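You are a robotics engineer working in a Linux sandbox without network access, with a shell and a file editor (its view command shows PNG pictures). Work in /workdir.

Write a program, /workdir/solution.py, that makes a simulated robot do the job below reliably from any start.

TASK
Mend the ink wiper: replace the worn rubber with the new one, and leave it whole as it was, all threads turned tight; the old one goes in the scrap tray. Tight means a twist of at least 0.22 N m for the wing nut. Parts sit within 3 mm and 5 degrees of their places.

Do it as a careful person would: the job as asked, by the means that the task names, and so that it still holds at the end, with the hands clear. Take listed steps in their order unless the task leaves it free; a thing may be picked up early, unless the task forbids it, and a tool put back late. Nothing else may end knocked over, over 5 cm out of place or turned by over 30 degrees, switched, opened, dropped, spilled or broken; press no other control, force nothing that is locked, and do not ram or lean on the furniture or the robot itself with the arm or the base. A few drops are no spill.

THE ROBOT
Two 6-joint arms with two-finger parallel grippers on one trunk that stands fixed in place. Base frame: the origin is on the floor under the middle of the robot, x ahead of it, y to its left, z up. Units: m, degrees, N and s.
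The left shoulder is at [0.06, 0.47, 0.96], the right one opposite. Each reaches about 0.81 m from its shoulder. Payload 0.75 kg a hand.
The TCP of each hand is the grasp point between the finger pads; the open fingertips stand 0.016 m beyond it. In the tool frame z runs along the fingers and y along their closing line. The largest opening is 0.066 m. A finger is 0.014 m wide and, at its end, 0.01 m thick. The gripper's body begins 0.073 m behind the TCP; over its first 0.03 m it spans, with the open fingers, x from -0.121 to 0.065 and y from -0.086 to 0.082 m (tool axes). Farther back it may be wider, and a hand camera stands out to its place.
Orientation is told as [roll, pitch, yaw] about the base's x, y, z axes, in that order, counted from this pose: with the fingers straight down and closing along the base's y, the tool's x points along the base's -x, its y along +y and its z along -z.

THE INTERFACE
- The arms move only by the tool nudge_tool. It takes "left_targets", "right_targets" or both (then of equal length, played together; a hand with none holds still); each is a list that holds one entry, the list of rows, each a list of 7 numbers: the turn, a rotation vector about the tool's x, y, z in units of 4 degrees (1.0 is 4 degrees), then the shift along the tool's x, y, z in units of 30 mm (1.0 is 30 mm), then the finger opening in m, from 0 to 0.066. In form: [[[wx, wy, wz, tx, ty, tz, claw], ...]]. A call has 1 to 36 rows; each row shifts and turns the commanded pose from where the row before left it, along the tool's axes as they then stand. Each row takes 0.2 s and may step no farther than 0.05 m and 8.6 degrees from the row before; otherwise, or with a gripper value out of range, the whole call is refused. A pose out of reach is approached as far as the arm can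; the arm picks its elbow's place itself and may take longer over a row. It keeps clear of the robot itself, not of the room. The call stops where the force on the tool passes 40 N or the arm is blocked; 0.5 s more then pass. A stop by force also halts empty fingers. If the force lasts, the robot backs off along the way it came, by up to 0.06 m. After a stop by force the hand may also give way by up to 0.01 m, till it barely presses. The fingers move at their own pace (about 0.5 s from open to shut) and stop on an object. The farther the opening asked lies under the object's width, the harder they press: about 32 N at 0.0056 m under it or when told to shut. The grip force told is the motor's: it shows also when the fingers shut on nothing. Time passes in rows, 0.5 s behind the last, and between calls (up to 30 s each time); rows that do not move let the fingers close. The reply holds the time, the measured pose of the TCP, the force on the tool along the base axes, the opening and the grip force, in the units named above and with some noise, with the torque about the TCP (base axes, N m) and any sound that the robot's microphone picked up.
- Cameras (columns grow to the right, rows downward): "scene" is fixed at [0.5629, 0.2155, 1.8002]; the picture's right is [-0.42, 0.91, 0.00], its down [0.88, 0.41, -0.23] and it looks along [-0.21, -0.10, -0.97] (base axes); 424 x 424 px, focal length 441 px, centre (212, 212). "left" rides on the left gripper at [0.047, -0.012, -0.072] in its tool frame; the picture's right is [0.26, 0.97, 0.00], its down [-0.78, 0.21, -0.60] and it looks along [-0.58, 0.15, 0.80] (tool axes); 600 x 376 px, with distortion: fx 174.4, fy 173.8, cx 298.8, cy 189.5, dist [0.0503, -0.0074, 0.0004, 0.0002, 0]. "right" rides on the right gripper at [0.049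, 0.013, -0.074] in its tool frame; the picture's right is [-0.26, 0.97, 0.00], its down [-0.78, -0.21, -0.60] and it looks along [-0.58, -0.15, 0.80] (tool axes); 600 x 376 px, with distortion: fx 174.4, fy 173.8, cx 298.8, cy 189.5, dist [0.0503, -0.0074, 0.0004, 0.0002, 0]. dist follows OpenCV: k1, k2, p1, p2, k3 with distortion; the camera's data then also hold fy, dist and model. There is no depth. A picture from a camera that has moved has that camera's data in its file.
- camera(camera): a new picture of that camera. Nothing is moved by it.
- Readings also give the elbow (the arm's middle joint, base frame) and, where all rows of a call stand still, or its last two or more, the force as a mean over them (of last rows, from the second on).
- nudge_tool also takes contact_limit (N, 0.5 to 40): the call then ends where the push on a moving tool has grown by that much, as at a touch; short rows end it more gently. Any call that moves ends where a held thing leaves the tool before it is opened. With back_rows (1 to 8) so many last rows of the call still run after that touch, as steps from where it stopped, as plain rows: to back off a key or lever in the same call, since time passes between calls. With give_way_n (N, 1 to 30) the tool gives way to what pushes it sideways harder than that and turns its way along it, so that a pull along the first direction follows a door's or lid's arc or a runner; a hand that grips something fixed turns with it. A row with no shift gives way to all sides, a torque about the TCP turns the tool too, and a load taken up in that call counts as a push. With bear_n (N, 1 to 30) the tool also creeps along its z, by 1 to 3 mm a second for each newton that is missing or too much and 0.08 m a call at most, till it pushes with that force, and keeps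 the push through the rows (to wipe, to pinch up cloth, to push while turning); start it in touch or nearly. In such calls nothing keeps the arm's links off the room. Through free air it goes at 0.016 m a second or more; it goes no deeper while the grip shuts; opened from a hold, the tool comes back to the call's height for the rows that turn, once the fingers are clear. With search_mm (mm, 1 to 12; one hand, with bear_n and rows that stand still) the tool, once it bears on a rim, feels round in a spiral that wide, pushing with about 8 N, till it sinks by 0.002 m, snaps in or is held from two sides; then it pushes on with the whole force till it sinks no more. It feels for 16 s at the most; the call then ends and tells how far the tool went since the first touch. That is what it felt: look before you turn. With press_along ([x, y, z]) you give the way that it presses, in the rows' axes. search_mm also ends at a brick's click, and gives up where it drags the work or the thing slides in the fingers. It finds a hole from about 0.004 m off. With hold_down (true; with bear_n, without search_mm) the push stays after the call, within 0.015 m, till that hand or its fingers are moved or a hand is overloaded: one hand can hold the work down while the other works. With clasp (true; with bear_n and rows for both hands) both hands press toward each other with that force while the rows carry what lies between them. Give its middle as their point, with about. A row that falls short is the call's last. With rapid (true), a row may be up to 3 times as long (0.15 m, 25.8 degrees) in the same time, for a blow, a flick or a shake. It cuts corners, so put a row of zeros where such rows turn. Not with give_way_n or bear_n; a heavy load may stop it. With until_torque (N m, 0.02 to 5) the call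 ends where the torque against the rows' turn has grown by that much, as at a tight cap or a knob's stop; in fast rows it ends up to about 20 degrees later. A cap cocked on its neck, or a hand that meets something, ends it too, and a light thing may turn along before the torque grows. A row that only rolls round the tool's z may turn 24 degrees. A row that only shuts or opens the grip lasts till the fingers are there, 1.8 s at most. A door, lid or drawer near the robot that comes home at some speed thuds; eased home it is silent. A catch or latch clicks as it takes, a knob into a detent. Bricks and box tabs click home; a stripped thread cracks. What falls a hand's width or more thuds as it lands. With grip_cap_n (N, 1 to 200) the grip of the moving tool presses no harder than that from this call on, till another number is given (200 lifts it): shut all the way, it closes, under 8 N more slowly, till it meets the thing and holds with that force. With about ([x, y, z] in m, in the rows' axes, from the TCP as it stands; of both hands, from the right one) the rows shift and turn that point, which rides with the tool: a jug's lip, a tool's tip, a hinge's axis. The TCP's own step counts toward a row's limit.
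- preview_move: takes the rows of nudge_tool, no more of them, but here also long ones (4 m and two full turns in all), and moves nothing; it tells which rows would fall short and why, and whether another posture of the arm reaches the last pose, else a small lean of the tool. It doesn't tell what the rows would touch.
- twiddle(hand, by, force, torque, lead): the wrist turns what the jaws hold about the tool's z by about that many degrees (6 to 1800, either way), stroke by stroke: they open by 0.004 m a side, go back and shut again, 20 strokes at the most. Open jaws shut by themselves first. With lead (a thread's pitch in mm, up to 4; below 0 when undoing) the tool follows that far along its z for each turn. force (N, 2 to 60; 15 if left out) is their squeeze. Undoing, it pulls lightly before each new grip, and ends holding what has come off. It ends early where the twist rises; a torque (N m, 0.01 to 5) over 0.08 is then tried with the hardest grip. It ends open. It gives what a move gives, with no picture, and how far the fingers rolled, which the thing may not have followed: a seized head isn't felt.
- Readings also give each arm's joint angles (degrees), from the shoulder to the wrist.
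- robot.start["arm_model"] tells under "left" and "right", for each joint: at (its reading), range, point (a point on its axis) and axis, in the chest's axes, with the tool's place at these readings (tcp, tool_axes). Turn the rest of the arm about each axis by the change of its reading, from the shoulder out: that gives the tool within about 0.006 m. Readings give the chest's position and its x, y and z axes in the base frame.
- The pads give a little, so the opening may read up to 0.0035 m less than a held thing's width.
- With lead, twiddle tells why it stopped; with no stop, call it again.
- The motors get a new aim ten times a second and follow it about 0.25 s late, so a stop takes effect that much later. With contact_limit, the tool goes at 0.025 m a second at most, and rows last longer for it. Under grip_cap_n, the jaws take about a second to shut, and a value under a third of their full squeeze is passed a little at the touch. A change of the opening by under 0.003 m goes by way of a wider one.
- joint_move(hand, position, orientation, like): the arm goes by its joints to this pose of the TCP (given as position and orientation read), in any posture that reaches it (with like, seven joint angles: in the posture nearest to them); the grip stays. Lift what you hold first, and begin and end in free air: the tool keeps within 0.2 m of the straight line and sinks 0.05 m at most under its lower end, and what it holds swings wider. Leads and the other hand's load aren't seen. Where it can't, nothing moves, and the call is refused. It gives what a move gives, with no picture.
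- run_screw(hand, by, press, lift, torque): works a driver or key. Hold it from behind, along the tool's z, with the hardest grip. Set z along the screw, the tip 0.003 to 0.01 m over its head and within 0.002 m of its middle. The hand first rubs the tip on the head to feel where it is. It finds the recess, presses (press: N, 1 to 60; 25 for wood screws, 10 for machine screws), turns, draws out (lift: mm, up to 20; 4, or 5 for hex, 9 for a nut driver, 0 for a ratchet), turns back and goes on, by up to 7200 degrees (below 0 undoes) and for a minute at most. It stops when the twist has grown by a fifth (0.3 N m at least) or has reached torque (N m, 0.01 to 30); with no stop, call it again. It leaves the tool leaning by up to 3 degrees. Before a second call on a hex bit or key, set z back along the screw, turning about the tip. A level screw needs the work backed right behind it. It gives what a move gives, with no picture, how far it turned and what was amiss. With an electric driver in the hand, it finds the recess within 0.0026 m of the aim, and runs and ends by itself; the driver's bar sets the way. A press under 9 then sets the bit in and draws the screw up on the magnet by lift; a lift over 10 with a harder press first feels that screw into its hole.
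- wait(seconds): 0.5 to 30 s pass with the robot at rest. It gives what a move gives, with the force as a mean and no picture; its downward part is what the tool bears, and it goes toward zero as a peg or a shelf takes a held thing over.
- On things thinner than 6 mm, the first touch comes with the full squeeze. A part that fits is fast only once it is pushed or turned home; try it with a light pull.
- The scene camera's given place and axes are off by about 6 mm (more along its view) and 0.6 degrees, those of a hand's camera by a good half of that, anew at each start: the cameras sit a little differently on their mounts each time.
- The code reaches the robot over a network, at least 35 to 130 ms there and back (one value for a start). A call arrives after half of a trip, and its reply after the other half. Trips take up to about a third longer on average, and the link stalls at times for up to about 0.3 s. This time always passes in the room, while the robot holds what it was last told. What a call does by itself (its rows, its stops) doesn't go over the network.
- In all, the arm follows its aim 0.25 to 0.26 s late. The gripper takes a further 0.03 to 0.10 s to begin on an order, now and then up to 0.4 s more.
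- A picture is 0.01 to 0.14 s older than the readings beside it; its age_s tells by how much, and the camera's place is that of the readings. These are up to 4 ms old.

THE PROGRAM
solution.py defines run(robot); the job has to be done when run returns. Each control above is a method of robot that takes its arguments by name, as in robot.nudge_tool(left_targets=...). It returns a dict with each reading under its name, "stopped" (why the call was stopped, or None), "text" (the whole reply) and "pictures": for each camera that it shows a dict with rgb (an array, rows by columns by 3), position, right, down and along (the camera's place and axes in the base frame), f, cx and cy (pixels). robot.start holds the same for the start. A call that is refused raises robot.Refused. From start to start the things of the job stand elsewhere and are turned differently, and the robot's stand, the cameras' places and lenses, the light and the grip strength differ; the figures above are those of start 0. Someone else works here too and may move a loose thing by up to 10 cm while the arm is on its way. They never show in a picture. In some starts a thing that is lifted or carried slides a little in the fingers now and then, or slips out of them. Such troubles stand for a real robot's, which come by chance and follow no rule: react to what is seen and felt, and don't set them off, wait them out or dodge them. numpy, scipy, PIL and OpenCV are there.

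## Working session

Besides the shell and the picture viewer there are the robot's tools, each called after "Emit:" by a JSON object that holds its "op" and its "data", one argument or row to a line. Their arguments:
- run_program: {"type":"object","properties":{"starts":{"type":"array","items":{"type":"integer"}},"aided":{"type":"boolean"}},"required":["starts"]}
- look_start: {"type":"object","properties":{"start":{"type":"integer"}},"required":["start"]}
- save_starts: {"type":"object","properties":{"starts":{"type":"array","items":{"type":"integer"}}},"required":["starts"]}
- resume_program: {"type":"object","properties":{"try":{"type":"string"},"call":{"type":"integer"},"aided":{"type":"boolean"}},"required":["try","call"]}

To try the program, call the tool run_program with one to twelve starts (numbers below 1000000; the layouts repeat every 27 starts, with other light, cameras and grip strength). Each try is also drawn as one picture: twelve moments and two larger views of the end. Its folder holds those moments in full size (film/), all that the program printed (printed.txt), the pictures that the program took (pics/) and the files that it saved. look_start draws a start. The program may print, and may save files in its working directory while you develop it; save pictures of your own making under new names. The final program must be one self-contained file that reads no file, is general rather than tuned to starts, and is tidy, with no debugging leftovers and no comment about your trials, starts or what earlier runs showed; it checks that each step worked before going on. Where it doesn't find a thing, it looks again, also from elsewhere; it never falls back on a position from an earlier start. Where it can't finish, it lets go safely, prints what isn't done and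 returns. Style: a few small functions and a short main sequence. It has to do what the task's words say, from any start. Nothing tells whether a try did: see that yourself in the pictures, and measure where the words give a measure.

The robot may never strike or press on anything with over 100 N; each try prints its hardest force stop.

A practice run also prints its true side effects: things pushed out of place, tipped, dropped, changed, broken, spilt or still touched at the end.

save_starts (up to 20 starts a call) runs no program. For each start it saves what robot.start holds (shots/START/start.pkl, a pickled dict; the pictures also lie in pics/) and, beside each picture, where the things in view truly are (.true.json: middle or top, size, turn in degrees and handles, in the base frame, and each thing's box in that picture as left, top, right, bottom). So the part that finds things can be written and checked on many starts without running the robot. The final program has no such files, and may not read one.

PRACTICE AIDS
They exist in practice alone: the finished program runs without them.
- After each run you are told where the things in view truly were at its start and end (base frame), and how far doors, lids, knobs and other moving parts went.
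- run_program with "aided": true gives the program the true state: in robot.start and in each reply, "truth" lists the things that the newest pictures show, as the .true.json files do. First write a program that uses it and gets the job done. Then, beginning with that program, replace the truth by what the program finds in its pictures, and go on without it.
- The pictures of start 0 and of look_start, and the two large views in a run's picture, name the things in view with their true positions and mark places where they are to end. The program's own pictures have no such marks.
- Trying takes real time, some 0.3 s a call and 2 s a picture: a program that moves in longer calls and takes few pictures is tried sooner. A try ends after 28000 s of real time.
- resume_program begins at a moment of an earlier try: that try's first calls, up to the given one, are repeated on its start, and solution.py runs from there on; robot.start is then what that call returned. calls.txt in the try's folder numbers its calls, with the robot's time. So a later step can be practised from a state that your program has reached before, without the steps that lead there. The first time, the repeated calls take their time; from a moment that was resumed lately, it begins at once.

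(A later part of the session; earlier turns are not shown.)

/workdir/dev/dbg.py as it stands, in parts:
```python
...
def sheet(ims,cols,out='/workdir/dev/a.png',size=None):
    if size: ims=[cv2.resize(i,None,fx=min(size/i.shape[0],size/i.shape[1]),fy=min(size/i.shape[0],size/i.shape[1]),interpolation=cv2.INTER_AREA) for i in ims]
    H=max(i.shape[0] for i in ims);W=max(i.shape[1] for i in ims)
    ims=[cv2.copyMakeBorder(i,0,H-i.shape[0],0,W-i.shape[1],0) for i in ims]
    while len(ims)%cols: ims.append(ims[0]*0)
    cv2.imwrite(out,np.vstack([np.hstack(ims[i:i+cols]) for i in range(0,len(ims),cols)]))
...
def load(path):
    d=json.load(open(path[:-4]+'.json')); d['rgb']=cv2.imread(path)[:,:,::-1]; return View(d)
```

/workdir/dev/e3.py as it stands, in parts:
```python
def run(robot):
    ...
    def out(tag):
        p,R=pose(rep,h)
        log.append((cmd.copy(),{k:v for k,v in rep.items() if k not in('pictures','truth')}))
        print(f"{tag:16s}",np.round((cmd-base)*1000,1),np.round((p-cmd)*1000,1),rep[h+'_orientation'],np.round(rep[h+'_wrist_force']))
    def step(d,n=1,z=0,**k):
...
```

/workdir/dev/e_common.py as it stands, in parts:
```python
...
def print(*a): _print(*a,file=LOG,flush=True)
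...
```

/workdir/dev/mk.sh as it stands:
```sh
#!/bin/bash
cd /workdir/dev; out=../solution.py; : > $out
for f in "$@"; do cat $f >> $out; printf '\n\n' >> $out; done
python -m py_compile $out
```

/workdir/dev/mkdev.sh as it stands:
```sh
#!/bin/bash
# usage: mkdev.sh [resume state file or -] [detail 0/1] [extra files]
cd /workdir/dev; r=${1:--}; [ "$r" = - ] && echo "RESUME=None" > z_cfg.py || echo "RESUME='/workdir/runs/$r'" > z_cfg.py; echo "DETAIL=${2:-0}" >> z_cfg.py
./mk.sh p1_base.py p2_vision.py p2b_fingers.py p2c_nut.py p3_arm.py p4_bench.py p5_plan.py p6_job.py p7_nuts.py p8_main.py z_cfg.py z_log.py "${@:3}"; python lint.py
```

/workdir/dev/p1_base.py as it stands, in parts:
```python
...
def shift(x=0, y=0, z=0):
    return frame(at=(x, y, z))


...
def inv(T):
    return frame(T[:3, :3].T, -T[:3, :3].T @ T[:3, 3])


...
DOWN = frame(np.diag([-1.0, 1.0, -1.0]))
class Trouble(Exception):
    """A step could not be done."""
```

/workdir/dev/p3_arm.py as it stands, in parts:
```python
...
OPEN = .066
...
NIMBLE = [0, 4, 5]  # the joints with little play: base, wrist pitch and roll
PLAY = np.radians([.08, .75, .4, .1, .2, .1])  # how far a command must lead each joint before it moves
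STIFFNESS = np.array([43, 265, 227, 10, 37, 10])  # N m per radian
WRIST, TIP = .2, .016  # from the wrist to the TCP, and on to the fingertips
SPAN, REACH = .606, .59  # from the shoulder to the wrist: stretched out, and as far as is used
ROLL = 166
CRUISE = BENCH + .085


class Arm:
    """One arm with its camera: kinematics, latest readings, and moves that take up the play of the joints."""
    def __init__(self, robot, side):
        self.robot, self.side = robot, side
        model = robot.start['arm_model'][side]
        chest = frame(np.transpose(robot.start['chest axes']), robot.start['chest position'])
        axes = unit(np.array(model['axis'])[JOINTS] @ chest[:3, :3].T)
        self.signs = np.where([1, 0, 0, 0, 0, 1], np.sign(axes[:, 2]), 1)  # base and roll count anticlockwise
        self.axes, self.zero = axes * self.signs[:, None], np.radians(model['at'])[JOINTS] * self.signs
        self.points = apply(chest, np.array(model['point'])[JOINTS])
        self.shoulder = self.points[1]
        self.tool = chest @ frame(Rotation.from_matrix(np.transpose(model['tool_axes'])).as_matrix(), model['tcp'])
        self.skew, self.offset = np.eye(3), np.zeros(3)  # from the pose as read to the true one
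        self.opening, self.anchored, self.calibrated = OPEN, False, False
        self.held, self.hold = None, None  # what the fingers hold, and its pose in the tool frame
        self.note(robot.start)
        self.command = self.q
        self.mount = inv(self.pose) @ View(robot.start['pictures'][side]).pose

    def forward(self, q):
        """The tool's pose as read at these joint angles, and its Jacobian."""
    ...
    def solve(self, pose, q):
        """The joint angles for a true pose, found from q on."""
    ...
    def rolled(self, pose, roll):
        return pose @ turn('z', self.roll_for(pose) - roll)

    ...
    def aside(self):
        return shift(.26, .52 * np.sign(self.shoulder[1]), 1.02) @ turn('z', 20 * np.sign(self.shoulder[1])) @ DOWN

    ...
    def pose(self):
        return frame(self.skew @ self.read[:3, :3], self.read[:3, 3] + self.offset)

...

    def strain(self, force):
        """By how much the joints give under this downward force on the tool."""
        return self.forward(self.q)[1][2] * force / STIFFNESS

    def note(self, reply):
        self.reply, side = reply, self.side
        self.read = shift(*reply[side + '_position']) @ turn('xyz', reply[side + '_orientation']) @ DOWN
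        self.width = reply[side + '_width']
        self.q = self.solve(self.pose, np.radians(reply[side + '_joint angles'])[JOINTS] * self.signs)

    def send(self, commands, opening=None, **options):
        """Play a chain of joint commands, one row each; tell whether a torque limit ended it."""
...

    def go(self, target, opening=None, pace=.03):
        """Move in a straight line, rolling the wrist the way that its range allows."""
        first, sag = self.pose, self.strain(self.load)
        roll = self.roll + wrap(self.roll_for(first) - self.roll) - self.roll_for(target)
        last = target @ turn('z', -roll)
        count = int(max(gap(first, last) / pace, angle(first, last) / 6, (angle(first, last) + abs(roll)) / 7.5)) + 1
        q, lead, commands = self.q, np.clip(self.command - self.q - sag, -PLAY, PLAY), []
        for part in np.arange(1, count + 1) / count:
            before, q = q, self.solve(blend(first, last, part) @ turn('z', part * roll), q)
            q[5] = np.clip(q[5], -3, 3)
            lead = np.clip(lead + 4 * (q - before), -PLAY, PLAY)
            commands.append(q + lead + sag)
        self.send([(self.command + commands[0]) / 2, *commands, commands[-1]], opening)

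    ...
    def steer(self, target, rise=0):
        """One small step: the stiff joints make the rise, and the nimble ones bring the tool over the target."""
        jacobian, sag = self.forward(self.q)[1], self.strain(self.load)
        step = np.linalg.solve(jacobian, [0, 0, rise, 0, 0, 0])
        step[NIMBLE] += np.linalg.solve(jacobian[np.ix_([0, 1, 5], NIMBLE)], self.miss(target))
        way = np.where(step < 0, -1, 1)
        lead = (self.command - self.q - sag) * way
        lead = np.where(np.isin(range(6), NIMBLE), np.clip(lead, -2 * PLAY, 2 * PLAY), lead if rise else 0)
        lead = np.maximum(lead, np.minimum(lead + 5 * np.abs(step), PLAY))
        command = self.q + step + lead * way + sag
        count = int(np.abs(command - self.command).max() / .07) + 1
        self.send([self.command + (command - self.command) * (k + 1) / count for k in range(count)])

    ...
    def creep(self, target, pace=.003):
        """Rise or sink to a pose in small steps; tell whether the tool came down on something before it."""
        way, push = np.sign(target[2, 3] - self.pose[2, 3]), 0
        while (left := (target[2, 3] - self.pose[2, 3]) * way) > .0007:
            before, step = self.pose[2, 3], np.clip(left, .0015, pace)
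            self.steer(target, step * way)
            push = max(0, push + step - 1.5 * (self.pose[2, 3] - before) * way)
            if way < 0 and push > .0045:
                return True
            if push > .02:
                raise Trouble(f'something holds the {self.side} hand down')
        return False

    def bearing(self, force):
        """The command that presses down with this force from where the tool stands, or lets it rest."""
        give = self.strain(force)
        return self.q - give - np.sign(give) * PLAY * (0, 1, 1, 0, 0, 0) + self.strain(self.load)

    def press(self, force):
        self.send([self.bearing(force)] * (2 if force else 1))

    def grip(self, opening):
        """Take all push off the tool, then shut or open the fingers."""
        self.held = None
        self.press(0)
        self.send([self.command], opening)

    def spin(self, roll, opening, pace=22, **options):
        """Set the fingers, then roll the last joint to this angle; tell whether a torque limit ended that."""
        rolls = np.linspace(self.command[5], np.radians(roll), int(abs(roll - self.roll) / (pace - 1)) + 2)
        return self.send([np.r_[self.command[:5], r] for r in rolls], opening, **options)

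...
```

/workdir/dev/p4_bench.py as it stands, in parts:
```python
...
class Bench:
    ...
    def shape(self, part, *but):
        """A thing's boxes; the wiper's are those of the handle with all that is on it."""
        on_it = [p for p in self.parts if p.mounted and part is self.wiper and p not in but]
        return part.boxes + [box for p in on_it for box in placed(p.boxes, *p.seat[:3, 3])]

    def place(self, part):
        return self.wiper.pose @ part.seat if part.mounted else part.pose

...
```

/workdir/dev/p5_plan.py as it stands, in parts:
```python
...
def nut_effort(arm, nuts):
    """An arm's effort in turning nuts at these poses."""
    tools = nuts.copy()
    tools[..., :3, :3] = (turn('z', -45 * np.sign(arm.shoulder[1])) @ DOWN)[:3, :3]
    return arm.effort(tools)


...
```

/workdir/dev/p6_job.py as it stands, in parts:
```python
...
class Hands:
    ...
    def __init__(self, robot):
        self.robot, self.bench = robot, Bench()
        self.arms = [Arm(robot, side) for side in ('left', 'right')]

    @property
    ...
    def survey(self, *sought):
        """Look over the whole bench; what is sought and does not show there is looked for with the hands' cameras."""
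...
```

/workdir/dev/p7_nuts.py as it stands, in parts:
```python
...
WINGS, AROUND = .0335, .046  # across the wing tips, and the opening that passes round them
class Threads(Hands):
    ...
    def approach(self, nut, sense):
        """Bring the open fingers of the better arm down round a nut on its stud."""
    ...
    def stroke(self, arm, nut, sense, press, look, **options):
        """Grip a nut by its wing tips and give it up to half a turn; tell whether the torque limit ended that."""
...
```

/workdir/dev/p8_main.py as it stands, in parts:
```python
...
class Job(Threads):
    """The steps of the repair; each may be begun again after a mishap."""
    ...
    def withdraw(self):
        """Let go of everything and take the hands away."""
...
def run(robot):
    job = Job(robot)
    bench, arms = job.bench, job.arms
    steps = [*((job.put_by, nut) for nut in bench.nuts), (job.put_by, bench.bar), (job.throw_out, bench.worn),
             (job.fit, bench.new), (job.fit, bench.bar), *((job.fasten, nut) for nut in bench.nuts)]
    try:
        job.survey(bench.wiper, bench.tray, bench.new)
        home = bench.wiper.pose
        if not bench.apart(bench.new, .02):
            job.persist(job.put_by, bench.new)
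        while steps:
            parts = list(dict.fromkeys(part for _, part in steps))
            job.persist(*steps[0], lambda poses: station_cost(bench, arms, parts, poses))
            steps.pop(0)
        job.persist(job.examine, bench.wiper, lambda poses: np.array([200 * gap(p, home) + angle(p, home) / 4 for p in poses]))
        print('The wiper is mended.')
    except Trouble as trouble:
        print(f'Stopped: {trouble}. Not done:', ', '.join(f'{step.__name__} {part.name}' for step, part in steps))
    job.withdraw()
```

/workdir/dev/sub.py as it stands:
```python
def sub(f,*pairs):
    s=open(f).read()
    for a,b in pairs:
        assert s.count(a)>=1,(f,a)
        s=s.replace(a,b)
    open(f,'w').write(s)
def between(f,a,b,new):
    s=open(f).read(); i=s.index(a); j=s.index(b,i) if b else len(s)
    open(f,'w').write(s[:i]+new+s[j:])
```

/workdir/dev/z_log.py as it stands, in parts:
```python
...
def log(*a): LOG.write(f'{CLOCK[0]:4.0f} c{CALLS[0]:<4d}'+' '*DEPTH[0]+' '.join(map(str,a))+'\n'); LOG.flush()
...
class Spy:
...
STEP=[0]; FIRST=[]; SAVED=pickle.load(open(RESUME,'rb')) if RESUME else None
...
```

```bash
cd /workdir/dev && grep -n -B2 -A4 joint_move e3.py | head -30; cat > e14.py <<'E'
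import pickle
def run(robot):
    rng=np.random.default_rng(1); out=[]
    for side in ('left','right'):
        arm=Arm(robot,side); sg=np.sign(arm.shoulder[1])
        def rec(by,phase): out.append(dict(side=side,by=by,phase=phase,command=arm.command,q=arm.q,t=arm.reply.get('t'),F=arm.reply[side+'_wrist_force']))
        goal=arm.aside; rpy=Rotation.from_matrix((goal@inv(DOWN))[:3,:3]).as_euler('xyz',degrees=True)
        r=robot.joint_move(hand=side,position=goal[:3,3].tolist(),orientation=rpy.tolist()); print(r['text'][:200].replace('\n','|'),r['t'])
        arm.note(r); arm.command=arm.solve(goal,arm.q); rec('jm',0); print(np.degrees(arm.command-arm.q).round(2))
        for phase in (0,1):
            for k in range(12):
                p=arm.rolled(shift(rng.uniform(.33,.45),sg*rng.uniform(.15,.5),rng.uniform(.87,.92))@DOWN,rng.uniform(-150,150))
                arm.go(p); rec('go',phase)
                for d in (-1,-1,-1,-1,1,1,1,1): arm.steer(p,.003*d); rec('steer',phase)
            if not phase:
                print('stop',arm.spin(arm.roll-np.sign(arm.roll)*100,OPEN,until_torque=.02),arm.reply['stopped']); rec('stop',1)
                for k in range(3): arm.note(robot.wait(seconds=8)); rec('wait',1); print(np.degrees(arm.command-arm.q).round(2))
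        arm.go(arm.aside)
    pickle.dump(dict(out=out,start={k:v for k,v in robot.start.items() if k!='truth'}),open('o.pkl','wb'))
E
./mk.sh p1_base.py p2_vision.py p2b_fingers.py p2c_nut.py p3_arm.py e14.py
```

```text
15-        rep=robot.nudge_tool(**{h+'_targets':[[[0,0,0,*map(float,t),0.066]]*n+[[0,0,0,0,0,0,0.066]]*z]},**k)
16-        out(f'{d} n{n}')
17:    rep=robot.joint_move(hand=h,position=list(base),orientation=[0,0,0]); print(rep['text']); out('jm')
18-    for ax in (2,0,1):
19-        e=np.eye(3)[ax]
20-        for i in range(6): step((e*2).tolist())
21-        for i in range(12): step((-e*2).tolist())
```

Emit:
{"op": "run_program", "data": {
  "starts": [0,8,21,12],
  "aided": true
}}

```text
start 0: the program ran to its end; ended at 593 s after 446 calls; force stops 0; side effects: none; picture: runs/020_start0/film.png
truly, at the start (base frame, m): wiper handle middle [0.492, 0.048, 0.767], turned -92.0 degrees; new rubber middle [0.415, 0.43, 0.771], turned -156.0 degrees; clamp bar middle [0.469, 0.049, 0.772], turned -92.0 degrees; wing nut middle [0.471, 0.104, 0.785], turned -92.0 degrees; wing nut middle [0.467, -0.006, 0.785], turned -92.0 degrees; worn rubber middle [0.458, 0.05, 0.764], turned -92.0 degrees; tray top [0.466, -0.15, 0.754], turned -83.0 degrees; scrap tray middle [0.466, -0.15, 0.765], turned -83.0 degrees; spares board middle [0.417, 0.368, 0.759], turned -93.0 degrees
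truly, at the end (base frame, m): wiper handle middle [0.492, 0.048, 0.767], turned -92.0 degrees; new rubber middle [0.415, 0.43, 0.771], turned -156.0 degrees; clamp bar middle [0.469, 0.049, 0.772], turned -92.0 degrees; wing nut middle [0.471, 0.104, 0.785], turned -92.0 degrees; wing nut middle [0.467, -0.006, 0.785], turned -92.0 degrees; worn rubber middle [0.458, 0.05, 0.764], turned -92.0 degrees; tray top [0.466, -0.15, 0.754], turned -83.0 degrees; cardboard sheet middle [0.425, -0.49, 0.752], turned -90.0 degrees; spares board middle [0.417, 0.368, 0.759], turned -93.0 degrees; bottle cap middle [0.604, -0.503, 0.89], turned -162.0 degrees; rubber band middle [0.536, -0.513, 0.752], turned -90.0 degrees; masking tape wad middle [0.544, -0.529, 0.759], turned -138.0 degrees; rubber band middle [0.538, -0.399, 0.751], turned -90.0 degrees; ink bottle middle [0.604, -0.503, 0.822], turned -162.0 degrees; rubber band middle [0.508, -0.331, 0.751], turned -90.0 degrees; cloth scrap middle [0.576, 0.508, 0.751]
t: 2.1|left_position: [0.2605, 0.5198, 1.0177]|left_orientation: [0.2, 1.1, 19.9]|left_wrist_force: [4.0, 1.1, 1.7]|left_torque: [0.0, 0.18, 0.0]|left_width: 0.0658|left_gripper_force: 0.1|left_joint  2.1
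[ 0.17 -0.93  0.2   0.08 -0.38 -0.08]
stop False None
[ 0.12 -1.79 -0.57  0.    0.7  -0.49]
[ 0.16 -1.61 -0.63  0.07  0.71 -0.46]
[ 0.19 -1.52 -0.6   0.13  0.73 -0.53]
t: 310.3|left_position: [0.2575, 0.5208, 1.0144]|left_orientation: [0.1, 0.5, 20.1]|left_wrist_force: [0.5, 1.2, -2.7]|left_torque: [0.08, -0.13, -0.02]|left_width: 0.0658|left_gripper_force: 0.1|left 310.3
[-0.35 -0.77  0.05  0.1  -0.2   0.06]
stop False None
[-0.2  -1.11 -0.32  0.29 -0.16  0.79]
[-0.14 -0.95 -0.32  0.21 -0.11  0.67]
[-0.11 -0.92 -0.23  0.21 -0.22  0.64]

start 8: the program ran to its end; ended at 575 s after 446 calls; force stops 0; side effects: none; picture: runs/020_start8/film.png
truly, at the start (base frame, m): wiper handle middle [0.434, -0.041, 0.767], turned -48.0 degrees; new rubber middle [0.369, 0.295, 0.772], turned 89.0 degrees; clamp bar middle [0.417, -0.057, 0.772], turned -48.0 degrees; wing nut middle [0.38, -0.016, 0.785], turned -48.0 degrees; wing nut middle [0.454, -0.098, 0.785], turned -48.0 degrees; worn rubber middle [0.408, -0.065, 0.764], turned -48.0 degrees; tray top [0.338, -0.272, 0.754], turned -93.0 degrees; scrap tray middle [0.338, -0.272, 0.765], turned -93.0 degrees; spares board middle [0.342, 0.217, 0.759], turned -85.0 degrees; rubber band middle [0.409, -0.431, 0.751], turned -90.0 degrees; cord offcut middle [0.461, -0.432, 0.752]; jar lid middle [0.514, -0.476, 0.813], turned -90.0 degrees; pigment jar middle [0.514, -0.476, 0.784], turned -90.0 degrees; rubber band middle [0.439, -0.5, 0.755], turned -90.0 degrees; rubber band middle [0.438, -0.499, 0.751], turned -90.0 degrees; rubber band middle [0.432, -0.501, 0.752], turned -90.0 degrees
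truly, at the end (base frame, m): wiper handle middle [0.434, -0.041, 0.767], turned -48.0 degrees; new rubber middle [0.369, 0.295, 0.772], turned 89.0 degrees; clamp bar middle [0.417, -0.057, 0.772], turned -48.0 degrees; wing nut middle [0.38, -0.016, 0.785], turned -48.0 degrees; wing nut middle [0.454, -0.098, 0.785], turned -48.0 degrees; worn rubber middle [0.408, -0.065, 0.764], turned -48.0 degrees; tray top [0.338, -0.272, 0.754], turned -93.0 degrees; cardboard sheet middle [0.325, -0.59, 0.752], turned -90.0 degrees; bottle cap middle [0.504, -0.603, 0.89], turned -162.0 degrees; masking tape wad middle [0.382, -0.565, 0.758], turned -115.0 degrees; rubber band middle [0.43, -0.505, 0.754], turned -90.0 degrees; rubber band middle [0.432, -0.501, 0.752], turned -90.0 degrees; rubber band middle [0.439, -0.5, 0.755], turned -90.0 degrees; cardboard disc middle [0.433, -0.56, 0.751], turned -90.0 degrees; rubber band middle [0.438, -0.499, 0.751], turned -90.0 degrees; jar lid middle [0.514, -0.476, 0.813], turned -90.0 degrees
t: 2.1|left_position: [0.2602, 0.5201, 1.0176]|left_orientation: [0.0, 0.9, 19.8]|left_wrist_force: [3.8, 0.6, 2.1]|left_torque: [0.06, 0.19, 0.04]|left_width: 0.0659|left_gripper_force: 0.0|left_join 2.1
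[-0.1  -0.73  0.05 -0.09 -0.21  0.31]
stop False None
[ 0.32 -1.69 -0.32  0.04  0.11 -0.37]
[ 0.3  -1.65 -0.08  0.11 -0.04 -0.39]
[ 0.29 -1.53 -0.1   0.01  0.05 -0.31]
t: 301.0|left_position: [0.2586, 0.5177, 1.015]|left_orientation: [-0.1, 0.7, 19.7]|left_wrist_force: [2.3, -0.4, -2.0]|left_torque: [0.09, -0.1, -0.01]|left_width: 0.0659|left_gripper_force: 0.0|left 301.0
[-0.12 -0.71  0.04  0.05  0.17 -0.08]
stop False None
[ 0.15 -1.34 -0.52 -0.17  0.3  -0.37]
[ 0.17 -1.18 -0.55 -0.12  0.36 -0.35]
[ 0.18 -1.1  -0.48 -0.1   0.31 -0.35]

start 21: the program ran to its end; ended at 607 s after 446 calls; force stops 0; side effects: none; picture: runs/020_start21/film.png
truly, at the start (base frame, m): wiper handle middle [0.508, -0.063, 0.767], turned -104.0 degrees; new rubber middle [0.425, 0.225, 0.768], turned -117.0 degrees; clamp bar middle [0.485, -0.057, 0.772], turned -104.0 degrees; wing nut middle [0.498, -0.004, 0.785], turned -104.0 degrees; wing nut middle [0.472, -0.111, 0.785], turned -104.0 degrees; worn rubber middle [0.474, -0.055, 0.764], turned -104.0 degrees; tray top [0.462, -0.297, 0.754], turned -73.0 degrees; spares board middle [0.435, 0.205, 0.759], turned -83.0 degrees; scrap tray middle [0.462, -0.297, 0.765], turned -73.0 degrees; foam offcut middle [0.685, 0.194, 0.752]; rubber band middle [0.508, -0.481, 0.751], turned -90.0 degrees; cloth scrap middle [0.576, 0.358, 0.751]; flowered cloth middle [0.693, 0.261, 0.753]
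truly, at the end (base frame, m): wiper handle middle [0.508, -0.063, 0.767], turned -104.0 degrees; new rubber middle [0.425, 0.225, 0.768], turned -117.0 degrees; clamp bar middle [0.485, -0.057, 0.772], turned -104.0 degrees; wing nut middle [0.498, -0.004, 0.785], turned -104.0 degrees; wing nut middle [0.472, -0.111, 0.785], turned -104.0 degrees; worn rubber middle [0.474, -0.055, 0.764], turned -104.0 degrees; tray top [0.462, -0.297, 0.754], turned -73.0 degrees; cardboard sheet middle [0.425, -0.64, 0.752], turned -90.0 degrees; masking tape wad middle [0.482, -0.615, 0.758], turned -115.0 degrees; rubber band middle [0.508, -0.481, 0.751], turned -90.0 degrees; rubber band middle [0.53, -0.555, 0.754], turned -90.0 degrees; rubber band middle [0.532, -0.551, 0.752], turned -90.0 degrees; rubber band middle [0.539, -0.55, 0.755], turned -90.0 degrees; rubber band middle [0.538, -0.549, 0.751], turned -90.0 degrees; bottle cap middle [0.604, -0.653, 0.89], turned -162.0 degrees; cardboard disc middle [0.533, -0.61, 0.751], turned -90.0 degrees
t: 2.1|left_position: [0.2608, 0.5202, 1.0177]|left_orientation: [0.0, 0.6, 19.9]|left_wrist_force: [4.0, 0.1, 2.2]|left_torque: [0.04, -0.05, -0.03]|left_width: 0.066|left_gripper_force: 0.0|left_joi 2.1
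[-0.06 -0.64  0.   -0.06  0.04  0.16]
stop False None
[ 0.13 -1.48 -0.41 -0.26  0.08 -0.15]
[ 0.07 -1.37 -0.41 -0.35  0.15 -0.03]
[ 0.11 -1.31 -0.3  -0.24  0.01 -0.13]
t: 317.0|left_position: [0.2577, 0.5171, 1.0175]|left_orientation: [-0.2, 0.6, 20.1]|left_wrist_force: [0.9, -0.1, -2.9]|left_torque: [-0.04, -0.14, 0.0]|left_width: 0.066|left_gripper_force: 0.1|left 317.0
[-0.35 -0.75  0.02  0.2  -0.19  0.37]
stop False None
[-0.01 -1.35 -0.51 -0.14  0.18 -0.02]
[-0.06 -1.25 -0.39 -0.09  0.16  0.07]
[ 0.01 -1.24 -0.28 -0.23  0.05 -0.09]

start 12: the program ran to its end; ended at 583 s after 446 calls; force stops 0; side effects: none; picture: runs/020_start12/film.png
truly, at the start (base frame, m): wiper handle middle [0.435, -0.047, 0.767], turned -43.0 degrees; new rubber middle [0.288, 0.116, 0.764], turned 91.0 degrees; clamp bar middle [0.42, -0.064, 0.772], turned -43.0 degrees; wing nut middle [0.379, -0.027, 0.785], turned -43.0 degrees; wing nut middle [0.46, -0.101, 0.785], turned -43.0 degrees; worn rubber middle [0.412, -0.073, 0.764], turned -43.0 degrees; tray top [0.416, -0.328, 0.754], turned -81.0 degrees; scrap tray middle [0.416, -0.328, 0.765], turned -81.0 degrees; spares board middle [0.368, 0.217, 0.759], turned -93.0 degrees; rubber band middle [0.459, -0.481, 0.751], turned -90.0 degrees; cord offcut middle [0.511, -0.482, 0.752]
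truly, at the end (base frame, m): wiper handle middle [0.435, -0.047, 0.767], turned -43.0 degrees; new rubber middle [0.288, 0.116, 0.764], turned 91.0 degrees; clamp bar middle [0.42, -0.064, 0.772], turned -43.0 degrees; wing nut middle [0.379, -0.027, 0.785], turned -43.0 degrees; wing nut middle [0.46, -0.101, 0.785], turned -43.0 degrees; worn rubber middle [0.412, -0.073, 0.764], turned -43.0 degrees; tray top [0.416, -0.328, 0.754], turned -81.0 degrees; cardboard sheet middle [0.375, -0.64, 0.752], turned -90.0 degrees; masking tape wad middle [0.432, -0.615, 0.758], turned -115.0 degrees; rubber band middle [0.459, -0.481, 0.751], turned -90.0 degrees; rubber band middle [0.48, -0.555, 0.754], turned -90.0 degrees; bottle cap middle [0.554, -0.653, 0.89], turned -162.0 degrees; rubber band middle [0.482, -0.551, 0.752], turned -90.0 degrees; rubber band middle [0.489, -0.55, 0.755], turned -90.0 degrees; rubber band middle [0.488, -0.549, 0.751], turned -90.0 degrees; cardboard disc middle [0.483, -0.61, 0.751], turned -90.0 degrees
t: 2.3|left_position: [0.2602, 0.5191, 1.0176]|left_orientation: [0.2, 0.8, 19.6]|left_wrist_force: [3.4, 0.8, 2.3]|left_torque: [0.02, 0.18, -0.02]|left_width: 0.0661|left_gripper_force: 0.1|left_joi 2.3
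[ 0.37 -0.63 -0.03  0.12 -0.16  0.02]
stop False None
[ 0.25 -1.53 -0.46  0.02  0.51 -0.35]
[ 0.28 -1.36 -0.59  0.08  0.59 -0.33]
[ 0.23 -1.26 -0.54  0.03  0.54 -0.24]
t: 305.3|left_position: [0.2596, 0.518, 1.0165]|left_orientation: [-0.1, 0.5, 19.7]|left_wrist_force: [0.7, -0.2, -3.2]|left_torque: [0.1, -0.12, 0.0]|left_width: 0.0661|left_gripper_force: 0.1|left_j 305.3
[-0.39 -0.74  0.03  0.1  -0.21  0.3 ]
stop False None
[ 0.04 -1.3  -0.43  0.06  0.19 -0.29]
[ 0.08 -1.08 -0.51 -0.03  0.27 -0.28]
[ 0.07 -1.01 -0.49 -0.01  0.27 -0.27]
```

```bash
cd /workdir/dev && cat > an30.py <<'E'
exec(open('dbg.py').read())
np.set_printoptions(precision=2)
class R0: pass
ALL=[]
for f in sorted(glob.glob('../runs/020*/o.pkl')):
    d=pickle.load(open(f,'rb')); r=R0(); r.start=d['start']
    for side in ('left','right'):
        R=[s for s in d['out'] if s['side']==side]
        arm=Arm(r,side); X=[];Y=[];JJ=[];BY=[]
        for a,s in zip(R,R[1:]):
            if s['by'] not in('go','steer'): continue
            T,J=arm.forward(s['q']); p=T[:3,3]-arm.aside[:3,3]
            Ad=np.eye(6); Ad[:3,3:]=np.cross(np.eye(3),p).T; Ad[:,:3]*=.001; Ad[:,3:]*=np.pi/180
            G=np.degrees(np.linalg.solve(J,Ad)); dq=np.degrees(s['q']-a['q']); tq=np.cross(T[:3,0],(0,0,1))
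            S=np.degrees(np.c_[np.eye(6)[1]*J[2]/STIFFNESS,np.eye(6)[2]*J[2]/STIFFNESS,np.eye(6)[3]*(tq@J[3:])/STIFFNESS,np.eye(6)[4]*(tq@J[3:])/STIFFNESS])
            for j in range(6):
                if abs(dq[j])>(.3 if s['by']=='steer' else 1):
                    X.append(np.r_[G[j],S[j],np.eye(6)[j]*np.sign(dq[j])*(s['by']=='go'),np.eye(6)[j]*np.sign(dq[j])*(s['by']!='go')]); Y.append(np.degrees(s['command']-s['q'])[j]); JJ.append(j); BY.append(s['by'])
        ALL.append(list(map(np.array,(X,Y,JJ,BY))))
def fit(X,Y,JJ,BY,g=1):
    X=X.copy(); X[:,:6]*=g
    x=np.linalg.solve(X.T@X+1e-5*np.eye(X.shape[1]),X.T@Y); e=Y-X@x
    print('G' if g else '',x[:6] if g else '','sag',x[6:10],'play go',x[10:16],'steer',x[[17,18,20]],'rms',np.array([e[(JJ==j)&(BY=='go')].std() for j in range(6)]),np.array([e[(JJ==j)&(BY!='go')].std() for j in (1,2,4)])); return x
for d in ALL: fit(*d,0)
for d in ALL[:2]: fit(*d)
fit(*[np.concatenate(c) for c in zip(*ALL)],0)
E
python an30.py
```

```text
  sag [12.12 10.34  0.   -0.02] play go [0.13 0.63 0.31 0.   0.68 0.23] steer [ 0.64  0.37 -0.14] rms [0.13 0.34 0.31  nan 0.39 0.25] [0.21 0.24 0.32]
  sag [ 9.21  8.4  -0.03  0.01] play go [0.08 0.51 0.31 0.   0.21 0.24] steer [0.6  0.39 0.12] rms [0.09 0.29 0.32  nan 0.2  0.22] [0.15 0.17 0.19]
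  sag [12.24  6.51  0.05  0.  ] play go [0.15 0.59 0.31 0.   0.3  0.22] steer [ 0.6   0.31 -0.05] rms [0.13 0.28 0.3   nan 0.35 0.24] [0.17 0.2  0.32]
  sag [11.67  9.47  0.    0.12] play go [0.07 0.6  0.24 0.   0.26 0.19] steer [0.64 0.4  0.03] rms [0.11 0.3  0.3   nan 0.31 0.21] [0.17 0.22 0.26]
  sag [ 9.76  8.27 -0.01  0.02] play go [0.17 0.56 0.32 0.   0.27 0.24] steer [0.6  0.36 0.07] rms [0.17 0.28 0.27  nan 0.27 0.32] [0.13 0.18 0.22]
  sag [10.6  11.2  -0.    0.05] play go [0.08 0.55 0.25 0.   0.28 0.28] steer [0.62 0.4  0.04] rms [0.16 0.28 0.36  nan 0.26 0.22] [0.16 0.19 0.23]
  sag [13.2   6.77  0.   -0.03] play go [0.09 0.65 0.31 0.   0.31 0.23] steer [ 0.64  0.33 -0.08] rms [0.13 0.35 0.28  nan 0.35 0.19] [0.19 0.16 0.25]
  sag [12.27 12.49 -0.05  0.08] play go [0.12 0.6  0.22 0.   0.47 0.15] steer [ 0.64  0.56 -0.05] rms [0.1  0.3  0.33  nan 0.31 0.18] [0.19 0.19 0.28]
G [-0.35 -0.21  1.92 -0.03 -0.06  0.16] sag [ 9.07  7.79  0.   -0.03] play go [0.14 0.59 0.28 0.   0.42 0.23] steer [0.63 0.37 0.1 ] rms [0.13 0.31 0.31  nan 0.32 0.25] [0.17 0.23 0.29]
G [-0.69 -0.65  0.1  -0.02  0.09 -0.02] sag [ 7.88 11.34 -0.03  0.  ] play go [0.06 0.51 0.33 0.   0.21 0.24] steer [0.6  0.38 0.12] rms [0.09 0.28 0.32  nan 0.2  0.22] [0.15 0.17 0.19]
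  sag [11.27  8.92 -0.01  0.02] play go [0.11 0.59 0.28 0.   0.35 0.22] steer [ 0.61  0.37 -0.01] rms [0.16 0.33 0.33  nan 0.34 0.25] [0.2  0.21 0.28]
numpy/_core/_methods.py:222: RuntimeWarning: Degrees of freedom <= 0 for slice
  ret = _var(a, axis=axis, dtype=dtype, out=out, ddof=ddof,
numpy/_core/_methods.py:180: RuntimeWarning: invalid value encountered in divide
  arrmean = um.true_divide(arrmean, div, out=arrmean,
numpy/_core/_methods.py:214: RuntimeWarning: invalid value encountered in scalar divide
  ret = ret.dtype.type(ret / rcount)
```

```bash
cd /workdir/dev && cat > an31.py <<'E'
exec(open('dbg.py').read())
np.set_printoptions(precision=2)
class R0: pass
rows={1:[],2:[],4:[],0:[]}
for f in sorted(glob.glob('../runs/020*/o.pkl')):
    d=pickle.load(open(f,'rb')); r=R0(); r.start=d['start']
    for side in ('left','right'):
        R=[s for s in d['out'] if s['side']==side]; arm=Arm(r,side)
        for a,s in zip(R,R[1:]):
            if s['by'] not in('go','steer'): continue
            T,J=arm.forward(s['q']); dq=np.degrees(s['q']-a['q'])
            for j in rows:
                if abs(dq[j])>.2: rows[j].append((J[2,j],np.sign(dq[j]),np.degrees(s['command']-s['q'])[j],s['by']=='go',s['F'][2]))
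for j in (1,2):
    A=np.array(rows[j]); ed=np.percentile(A[:,0],[0,25,50,75,100])
    for lo,hi in zip(ed,ed[1:]):
        m=(A[:,0]>=lo)&(A[:,0]<=hi)&(A[:,3]==0); u,d=A[m&(A[:,1]>0)],A[m&(A[:,1]<0)]
        print(j,f'{A[m,0].mean():.3f} plus {u[:,2].mean():.2f}+-{u[:,2].std():.2f} minus {d[:,2].mean():.2f}+-{d[:,2].std():.2f} play {(u[:,2].mean()-d[:,2].mean())/2:.2f} sagN {np.radians(u[:,2].mean()+d[:,2].mean())/2*STIFFNESS[j]/A[m,0].mean():.1f} Fz {u[:,4].mean():.1f}+-{u[:,4].std():.1f} max {u[:,4].max()} / {d[:,4].mean():.1f}')
E
python an31.py
```

```text
1 -0.422 plus -0.36+-0.18 minus -1.77+-0.15 play 0.71 sagN 11.7 Fz 2.2+-0.5 max 3.7 / -3.4
1 -0.371 plus -0.27+-0.19 minus -1.59+-0.20 play 0.66 sagN 11.6 Fz 2.4+-0.5 max 3.8 / -3.6
1 -0.335 plus -0.25+-0.18 minus -1.50+-0.17 play 0.62 sagN 12.1 Fz 2.4+-0.7 max 3.5 / -3.8
1 -0.299 plus -0.23+-0.20 minus -1.40+-0.24 play 0.58 sagN 12.7 Fz 2.5+-0.7 max 3.9 / -3.9
2 -0.257 plus -0.19+-0.24 minus -0.54+-0.11 play 0.17 sagN 5.7 Fz 2.3+-0.6 max 3.8 / -2.6
2 -0.245 plus -0.14+-0.19 minus -0.61+-0.18 play 0.24 sagN 6.1 Fz 2.3+-0.5 max 3.5 / -3.2
2 -0.235 plus -0.15+-0.21 minus -0.62+-0.16 play 0.24 sagN 6.5 Fz 2.3+-0.7 max 3.9 / -3.5
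2 -0.220 plus -0.09+-0.19 minus -0.62+-0.14 play 0.27 sagN 6.4 Fz 2.4+-0.5 max 3.7 / -3.9
```

```bash
cd /workdir/dev && cp p3_arm.py old/p3_arm_b.py && python - <<'E'
from sub import *
sub('p3_arm.py',
("""PLAY = np.radians([.08, .75, .4, .1, .2, .1])  # how far a command must lead each joint before it moves
STIFFNESS = np.array([43, 265, 227, 10, 37, 10])  # N m per radian
""","""PLAY = np.radians([.1, .7, .3, .1, .2, .15])  # how far a command must lead each joint before it moves
STIFFNESS = np.array([43, 265, 227, 10, 37, 10])  # N m per radian
HANG = np.array([0, 12, 8, 0, 0, 0])  # each joint hangs under its command as if the tool bore so many N
"""),
("""        self.command = self.q
        self.mount""","""        self.command = self.q + self.sag(self.q)
        self.mount"""),
('''    def strain(self, force):
        """By how much the joints give under this downward force on the tool."""
        return self.forward(self.q)[1][2] * force / STIFFNESS
''','''    def sag(self, q, push=0):
        """How far the command must lead the joints to carry the arm and its load, and to push down with this force."""
        return self.forward(q)[1][2] * (HANG + self.load - push) / STIFFNESS
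'''),
('''    def go(self, target, opening=None, pace=.03):''','''    def stow(self):
        """Go aside by a move that sets the command outright, so that it is known from here on."""
        rpy = Rotation.from_matrix((self.aside @ inv(DOWN))[:3, :3]).as_euler('xyz', degrees=True)
        self.note(self.robot.joint_move(hand=self.side, position=self.aside[:3, 3].tolist(), orientation=rpy.tolist(),
                                        like=self.reply[self.side + '_joint angles']))
        self.command = self.solve(self.aside, self.q)

    def go(self, target, opening=None, pace=.03):'''),
("first, sag = self.pose, self.strain(self.load)","first = self.pose"),
("np.clip(self.command - self.q - sag, -PLAY, PLAY), []","np.clip(self.command - self.q - self.sag(self.q), -PLAY, PLAY), []"),
("commands.append(q + lead + sag)","commands.append(q + lead + self.sag(q))"),
("jacobian, sag = self.forward(self.q)[1], self.strain(self.load)","jacobian, sag = self.forward(self.q)[1], self.sag(self.q)"),
("""            if way < 0 and push > .0045:
                return True
            if push > .02:
                raise Trouble(f'something holds the {self.side} hand down')
""","""            if way < 0 and push > .002 and self.reply[self.side + '_wrist_force'][2] + self.load > TOUCH:
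                return True
            if push > .02:
                raise Trouble(f'something holds the {self.side} hand back')
"""),
('''    def bearing(self, force):
        """The command that presses down with this force from where the tool stands, or lets it rest."""
        give = self.strain(force)
        return self.q - give - np.sign(give) * PLAY * (0, 1, 1, 0, 0, 0) + self.strain(self.load)

    def press(self, force):
        self.send([self.bearing(force)] * (2 if force else 1))
''','''    def press(self, force):
        """Press down with this force from where the tool stands, or with none let it rest there."""
        self.send([self.q + self.sag(self.q, force and force + FRICTION)] * (2 if force else 1))
'''),
("ROLL = 166\n","ROLL = 166\nFRICTION, TOUCH = 3, 7.5  # N: what the joints' friction reads as, and the reading that means a touch\n"))
sub('p6_job.py',("""        self.arms = [Arm(robot, side) for side in ('left', 'right')]
""","""        self.arms = [Arm(robot, side) for side in ('left', 'right')]
"""))
sub('p8_main.py',("""    try:
        job.survey(bench.wiper, bench.tray, bench.new)""","""    try:
        for arm in arms:
            arm.stow()
        job.survey(bench.wiper, bench.tray, bench.new)"""),("""    except Trouble as trouble:
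        print(f'Stopped""","""    except (Trouble, robot.Refused) as trouble:
        print(f'Stopped"""))
E
cat > e15.py <<'E'
def run(robot):
    robot=Spy(robot); job=Job(robot); J[0]=job; bench=job.bench; STEP[0]=1
    for arm in job.arms: arm.stow()
    job.survey(bench.wiper,bench.tray,bench.new)
    nut=min(bench.nuts,key=lambda n:min(nut_effort(a,bench.place(n)) for a in job.arms))
    arm=job.approach(nut,-1); log('stroke',job.stroke(arm,nut,-1,9,True,pace=7,until_torque=.12))
    for k in range(3): arm.send([arm.command]*8); log('rest',np.degrees(arm.command-arm.q).round(2),arm.reply[arm.side+'_wrist_force'],arm.pose[2,3])
    arm.grip(AROUND)
    for k in range(3): arm.send([arm.command]*8); log('rest',np.degrees(arm.command-arm.q).round(2),arm.reply[arm.side+'_wrist_force'],arm.pose[2,3])
    p=arm.pose; L=[]
    arm.go(shift(z=.04)@p)
    for k in range(5):
        for d in (1,1,1,1,1,-1,-1,-1,-1,-1):
            q=arm.q; arm.steer(p,.003*d); L.append((np.degrees(arm.command-arm.q-arm.sag(arm.q)),np.degrees(arm.q-q)))
    L=np.array(L); log('centre',[((L[L[:,1,j]>.15,0,j].mean()+L[L[:,1,j]<-.15,0,j].mean())/2).round(2) for j in (1,2,4)])
    job.withdraw()
E
./mkdev.sh - 0 e15.py
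```

```text
undefined set()
unused [] []
```

Emit:
{"op": "run_program", "data": {
  "starts": [8,12],
  "aided": true
}}

```text
start 8: the program ran to its end; ended at 101 s after 103 calls; force stops 0; side effects: none; picture: runs/021_start8/film.png
truly, at the start (base frame, m): wiper handle middle [0.434, -0.041, 0.767], turned -48.0 degrees; new rubber middle [0.369, 0.295, 0.772], turned 89.0 degrees; clamp bar middle [0.417, -0.057, 0.772], turned -48.0 degrees; wing nut middle [0.38, -0.016, 0.785], turned -48.0 degrees; wing nut middle [0.454, -0.098, 0.785], turned -48.0 degrees; worn rubber middle [0.408, -0.065, 0.764], turned -48.0 degrees; tray top [0.338, -0.272, 0.754], turned -93.0 degrees; scrap tray middle [0.338, -0.272, 0.765], turned -93.0 degrees; spares board middle [0.342, 0.217, 0.759], turned -85.0 degrees; rubber band middle [0.409, -0.431, 0.751], turned -90.0 degrees; cord offcut middle [0.461, -0.432, 0.752]; jar lid middle [0.514, -0.476, 0.813], turned -90.0 degrees; pigment jar middle [0.514, -0.476, 0.784], turned -90.0 degrees; rubber band middle [0.439, -0.5, 0.755], turned -90.0 degrees; rubber band middle [0.438, -0.499, 0.751], turned -90.0 degrees; rubber band middle [0.432, -0.501, 0.752], turned -90.0 degrees
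truly, at the end (base frame, m): wiper handle middle [0.435, -0.04, 0.767], turned -48.0 degrees; new rubber middle [0.369, 0.295, 0.772], turned 89.0 degrees; clamp bar middle [0.418, -0.056, 0.772], turned -48.0 degrees; wing nut middle [0.381, -0.015, 0.785], turned -62.0 degrees; wing nut middle [0.455, -0.096, 0.785], turned -48.0 degrees; worn rubber middle [0.409, -0.063, 0.764], turned -48.0 degrees; tray top [0.338, -0.272, 0.754], turned -93.0 degrees; cardboard sheet middle [0.325, -0.59, 0.752], turned -90.0 degrees; bottle cap middle [0.504, -0.603, 0.89], turned -162.0 degrees; masking tape wad middle [0.382, -0.565, 0.758], turned -115.0 degrees; rubber band middle [0.43, -0.505, 0.754], turned -90.0 degrees; rubber band middle [0.409, -0.431, 0.751], turned -90.0 degrees; rubber band middle [0.432, -0.501, 0.752], turned -90.0 degrees; rubber band middle [0.439, -0.5, 0.755], turned -90.0 degrees; rubber band middle [0.438, -0.499, 0.751], turned -90.0 degrees; cardboard disc middle [0.433, -0.56, 0.751], turned -90.0 degrees
solution.py:1679: RuntimeWarning: Mean of empty slice.
  L=np.array(L); log('centre',[((L[L[:,1,j]>.15,0,j].mean()+L[L[:,1,j]<-.15,0,j].mean())/2).round(2) for j in (1,2,4)])
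  ret = ret.dtype.type(ret / rcount)

start 12: the program crashed; ended at 19 s after 15 calls; force stops 0; side effects: none; picture: runs/021_start12/film.png
truly, at the start (base frame, m): wiper handle middle [0.435, -0.047, 0.767], turned -43.0 degrees; new rubber middle [0.288, 0.116, 0.764], turned 91.0 degrees; clamp bar middle [0.42, -0.064, 0.772], turned -43.0 degrees; wing nut middle [0.379, -0.027, 0.785], turned -43.0 degrees; wing nut middle [0.46, -0.101, 0.785], turned -43.0 degrees; worn rubber middle [0.412, -0.073, 0.764], turned -43.0 degrees; tray top [0.416, -0.328, 0.754], turned -81.0 degrees; scrap tray middle [0.416, -0.328, 0.765], turned -81.0 degrees; spares board middle [0.368, 0.217, 0.759], turned -93.0 degrees; rubber band middle [0.459, -0.481, 0.751], turned -90.0 degrees; cord offcut middle [0.511, -0.482, 0.752]
truly, at the end (base frame, m): wiper handle middle [0.435, -0.047, 0.767], turned -43.0 degrees; new rubber middle [0.288, 0.116, 0.764], turned 91.0 degrees; clamp bar middle [0.42, -0.064, 0.772], turned -43.0 degrees; wing nut middle [0.379, -0.027, 0.785], turned -43.0 degrees; wing nut middle [0.46, -0.101, 0.785], turned -43.0 degrees; worn rubber middle [0.412, -0.073, 0.764], turned -43.0 degrees; tray top [0.416, -0.328, 0.754], turned -81.0 degrees; spares board middle [0.368, 0.217, 0.759], turned -93.0 degrees; scrap tray middle [0.416, -0.328, 0.765], turned -81.0 degrees; foam offcut middle [0.635, 0.194, 0.752]; flowered cloth middle [0.643, 0.262, 0.753]; cloth scrap middle [0.526, 0.358, 0.751]; plastic sleeve middle [0.798, -0.074, 0.84]; sleeve block middle [0.799, -0.074, 0.832], turned -88.0 degrees; plastic sleeve middle [0.799, -0.074, 0.84]; sleeve block middle [0.8, -0.075, 0.837], turned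 -88.0 degrees
Traceback (most recent call last):
  File "solution.py", line 1670, in run
    arm=job.approach(nut,-1); log('stroke',job.stroke(arm,nut,-1,9,True,pace=7,until_torque=.12))
  File "solution.py", line 1550, in g
    try: r=f(self,*a,**k)
           ~^^^^^^^^^^^^^
  File "solution.py", line 1302, in approach
    self.size_up(arm, nut, .002)
    ~~~~~~~~~~~~^^^^^^^^^^^^^^^^
  File "solution.py", line 1550, in g
    try: r=f(self,*a,**k)
           ~^^^^^^^^^^^^^
  File "solution.py", line 1282, in size_up
    raise Trouble('a wing nut is not on its stud')
<run_path>.Trouble: a wing nut is not on its stud
```

```bash
cd /workdir/runs; for d in 021*; do tail -14 $d/log.txt | cut -c1-200; done
```

```text
   4 c2   survey wiper scrap tray new rubber
   4 c3    update wiper [428.8 -76.  750.  -44. ] 
   4 c3    update scrap tray [ 426. -340.  750. -172.] scrap[ 416. -328.  765.]y-81.0t0
   4 c3    update new rubber [286.9 101.2 762.   92. ] new[288. 116. 764.]y91.0t24
   4 c3    update spares board [372.  204.1 750.  -92. ] spares[368. 217. 759.]y-93.0t0
   4 c3   approach wing nut0 -1
   4 c3    examine wing nut0
  14 c10    calibrate -> True
  14 c11    locate wiper [-16.2   0.4   0.2  -0.   -0.9   9.3] s0.85 n319 k2 d[0.25, 0.16, 0.22]
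  17 c13    locate wiper [ 0.4 -0.8 -0.7  0.7 -0.7 -0.3] s0.87 n306 k2 d[0.14, 0.29, 0.41]
  19 c15   locate wiper [-0.7 -0.3  0.8  0.1  0.1  0.1] s0.91 n296 k2 d[0.13, 0.15, 0.23]
  19 c15   TROUBLE a wing nut is not on its stud
  30 c30  locate wiper [-0.3  0.8  1.   0.1  0.   0.1] s0.82 n215 k2 d[0.12, 0.18, 0.2]
  30 c30  size_up -> [26.  -0.6] fit z 26.1 s0.51 true [-54.7   0.3  35.    0. ]t0 [55.7  0.5 35.   0. ]t0
  36 c35  STOP stopped in row 5 (right hand): the torque grew by the amount asked; the commanded pose is now the measured one
  36 c35  wind -> True roll -32 z 26.0 w32.6 T-0.08 F[-6.2, -11.0, 0.4]
  36 c35  stroke True
  38 c36  rest [ 0.  -0.   0.  -0.  -0.  -0.1] [-3.2, -5.0, 0.0] 0.79688319683206
  40 c37  rest [ 0.   0.  -0.1  0.   0.3 -0.1] [0.5, 0.7, 1.1] 0.7965831968320599
  42 c38  rest [ 0.   0.  -0.1  0.   0.3 -0.1] [0.1, -0.4, 1.2] 0.7965831968320599
  46 c41  rest [ 0.  -1.3 -0.  -0.2  0.1 -0.6] [3.2, 5.3, -3.1] 0.80108319683206
  49 c42  rest [ 0.1 -1.2 -0.  -0.2  0.2 -0.7] [2.8, 4.7, -3.4] 0.8016831968320599
  51 c43  rest [ 0.1 -1.1 -0.2 -0.2  0.3 -0.7] [2.3, 4.5, -3.0] 0.8024831968320599
  91 c94  centre [np.float64(nan), np.float64(-0.1), np.float64(0.68)]
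  91 c94  free_hands
  94 c98  free_hands
```

```bash
cd /workdir/dev; ls ../runs/021_start12/pics; python - <<'E'
exec(open('dbg.py').read())
fs=sorted(glob.glob('../runs/021_start12/pics/*right.png')+glob.glob('../runs/021_start12/pics/*left.png'))[-2:]
sheet([cv2.resize(cv2.imread(f)[:,100:500],None,fx=2,fy=2,interpolation=cv2.INTER_CUBIC) for f in fs],2)
E
```

```text
000_left.json
000_left.png
000_right.json
000_right.png
000_scene.json
000_scene.png
003_scene.json
003_scene.png
007_right.json
007_right.png
009_right.json
009_right.png
011_right.json
011_right.png
012_right.json
012_right.png
015_right.json
015_right.png
017_right.json
017_right.png
```

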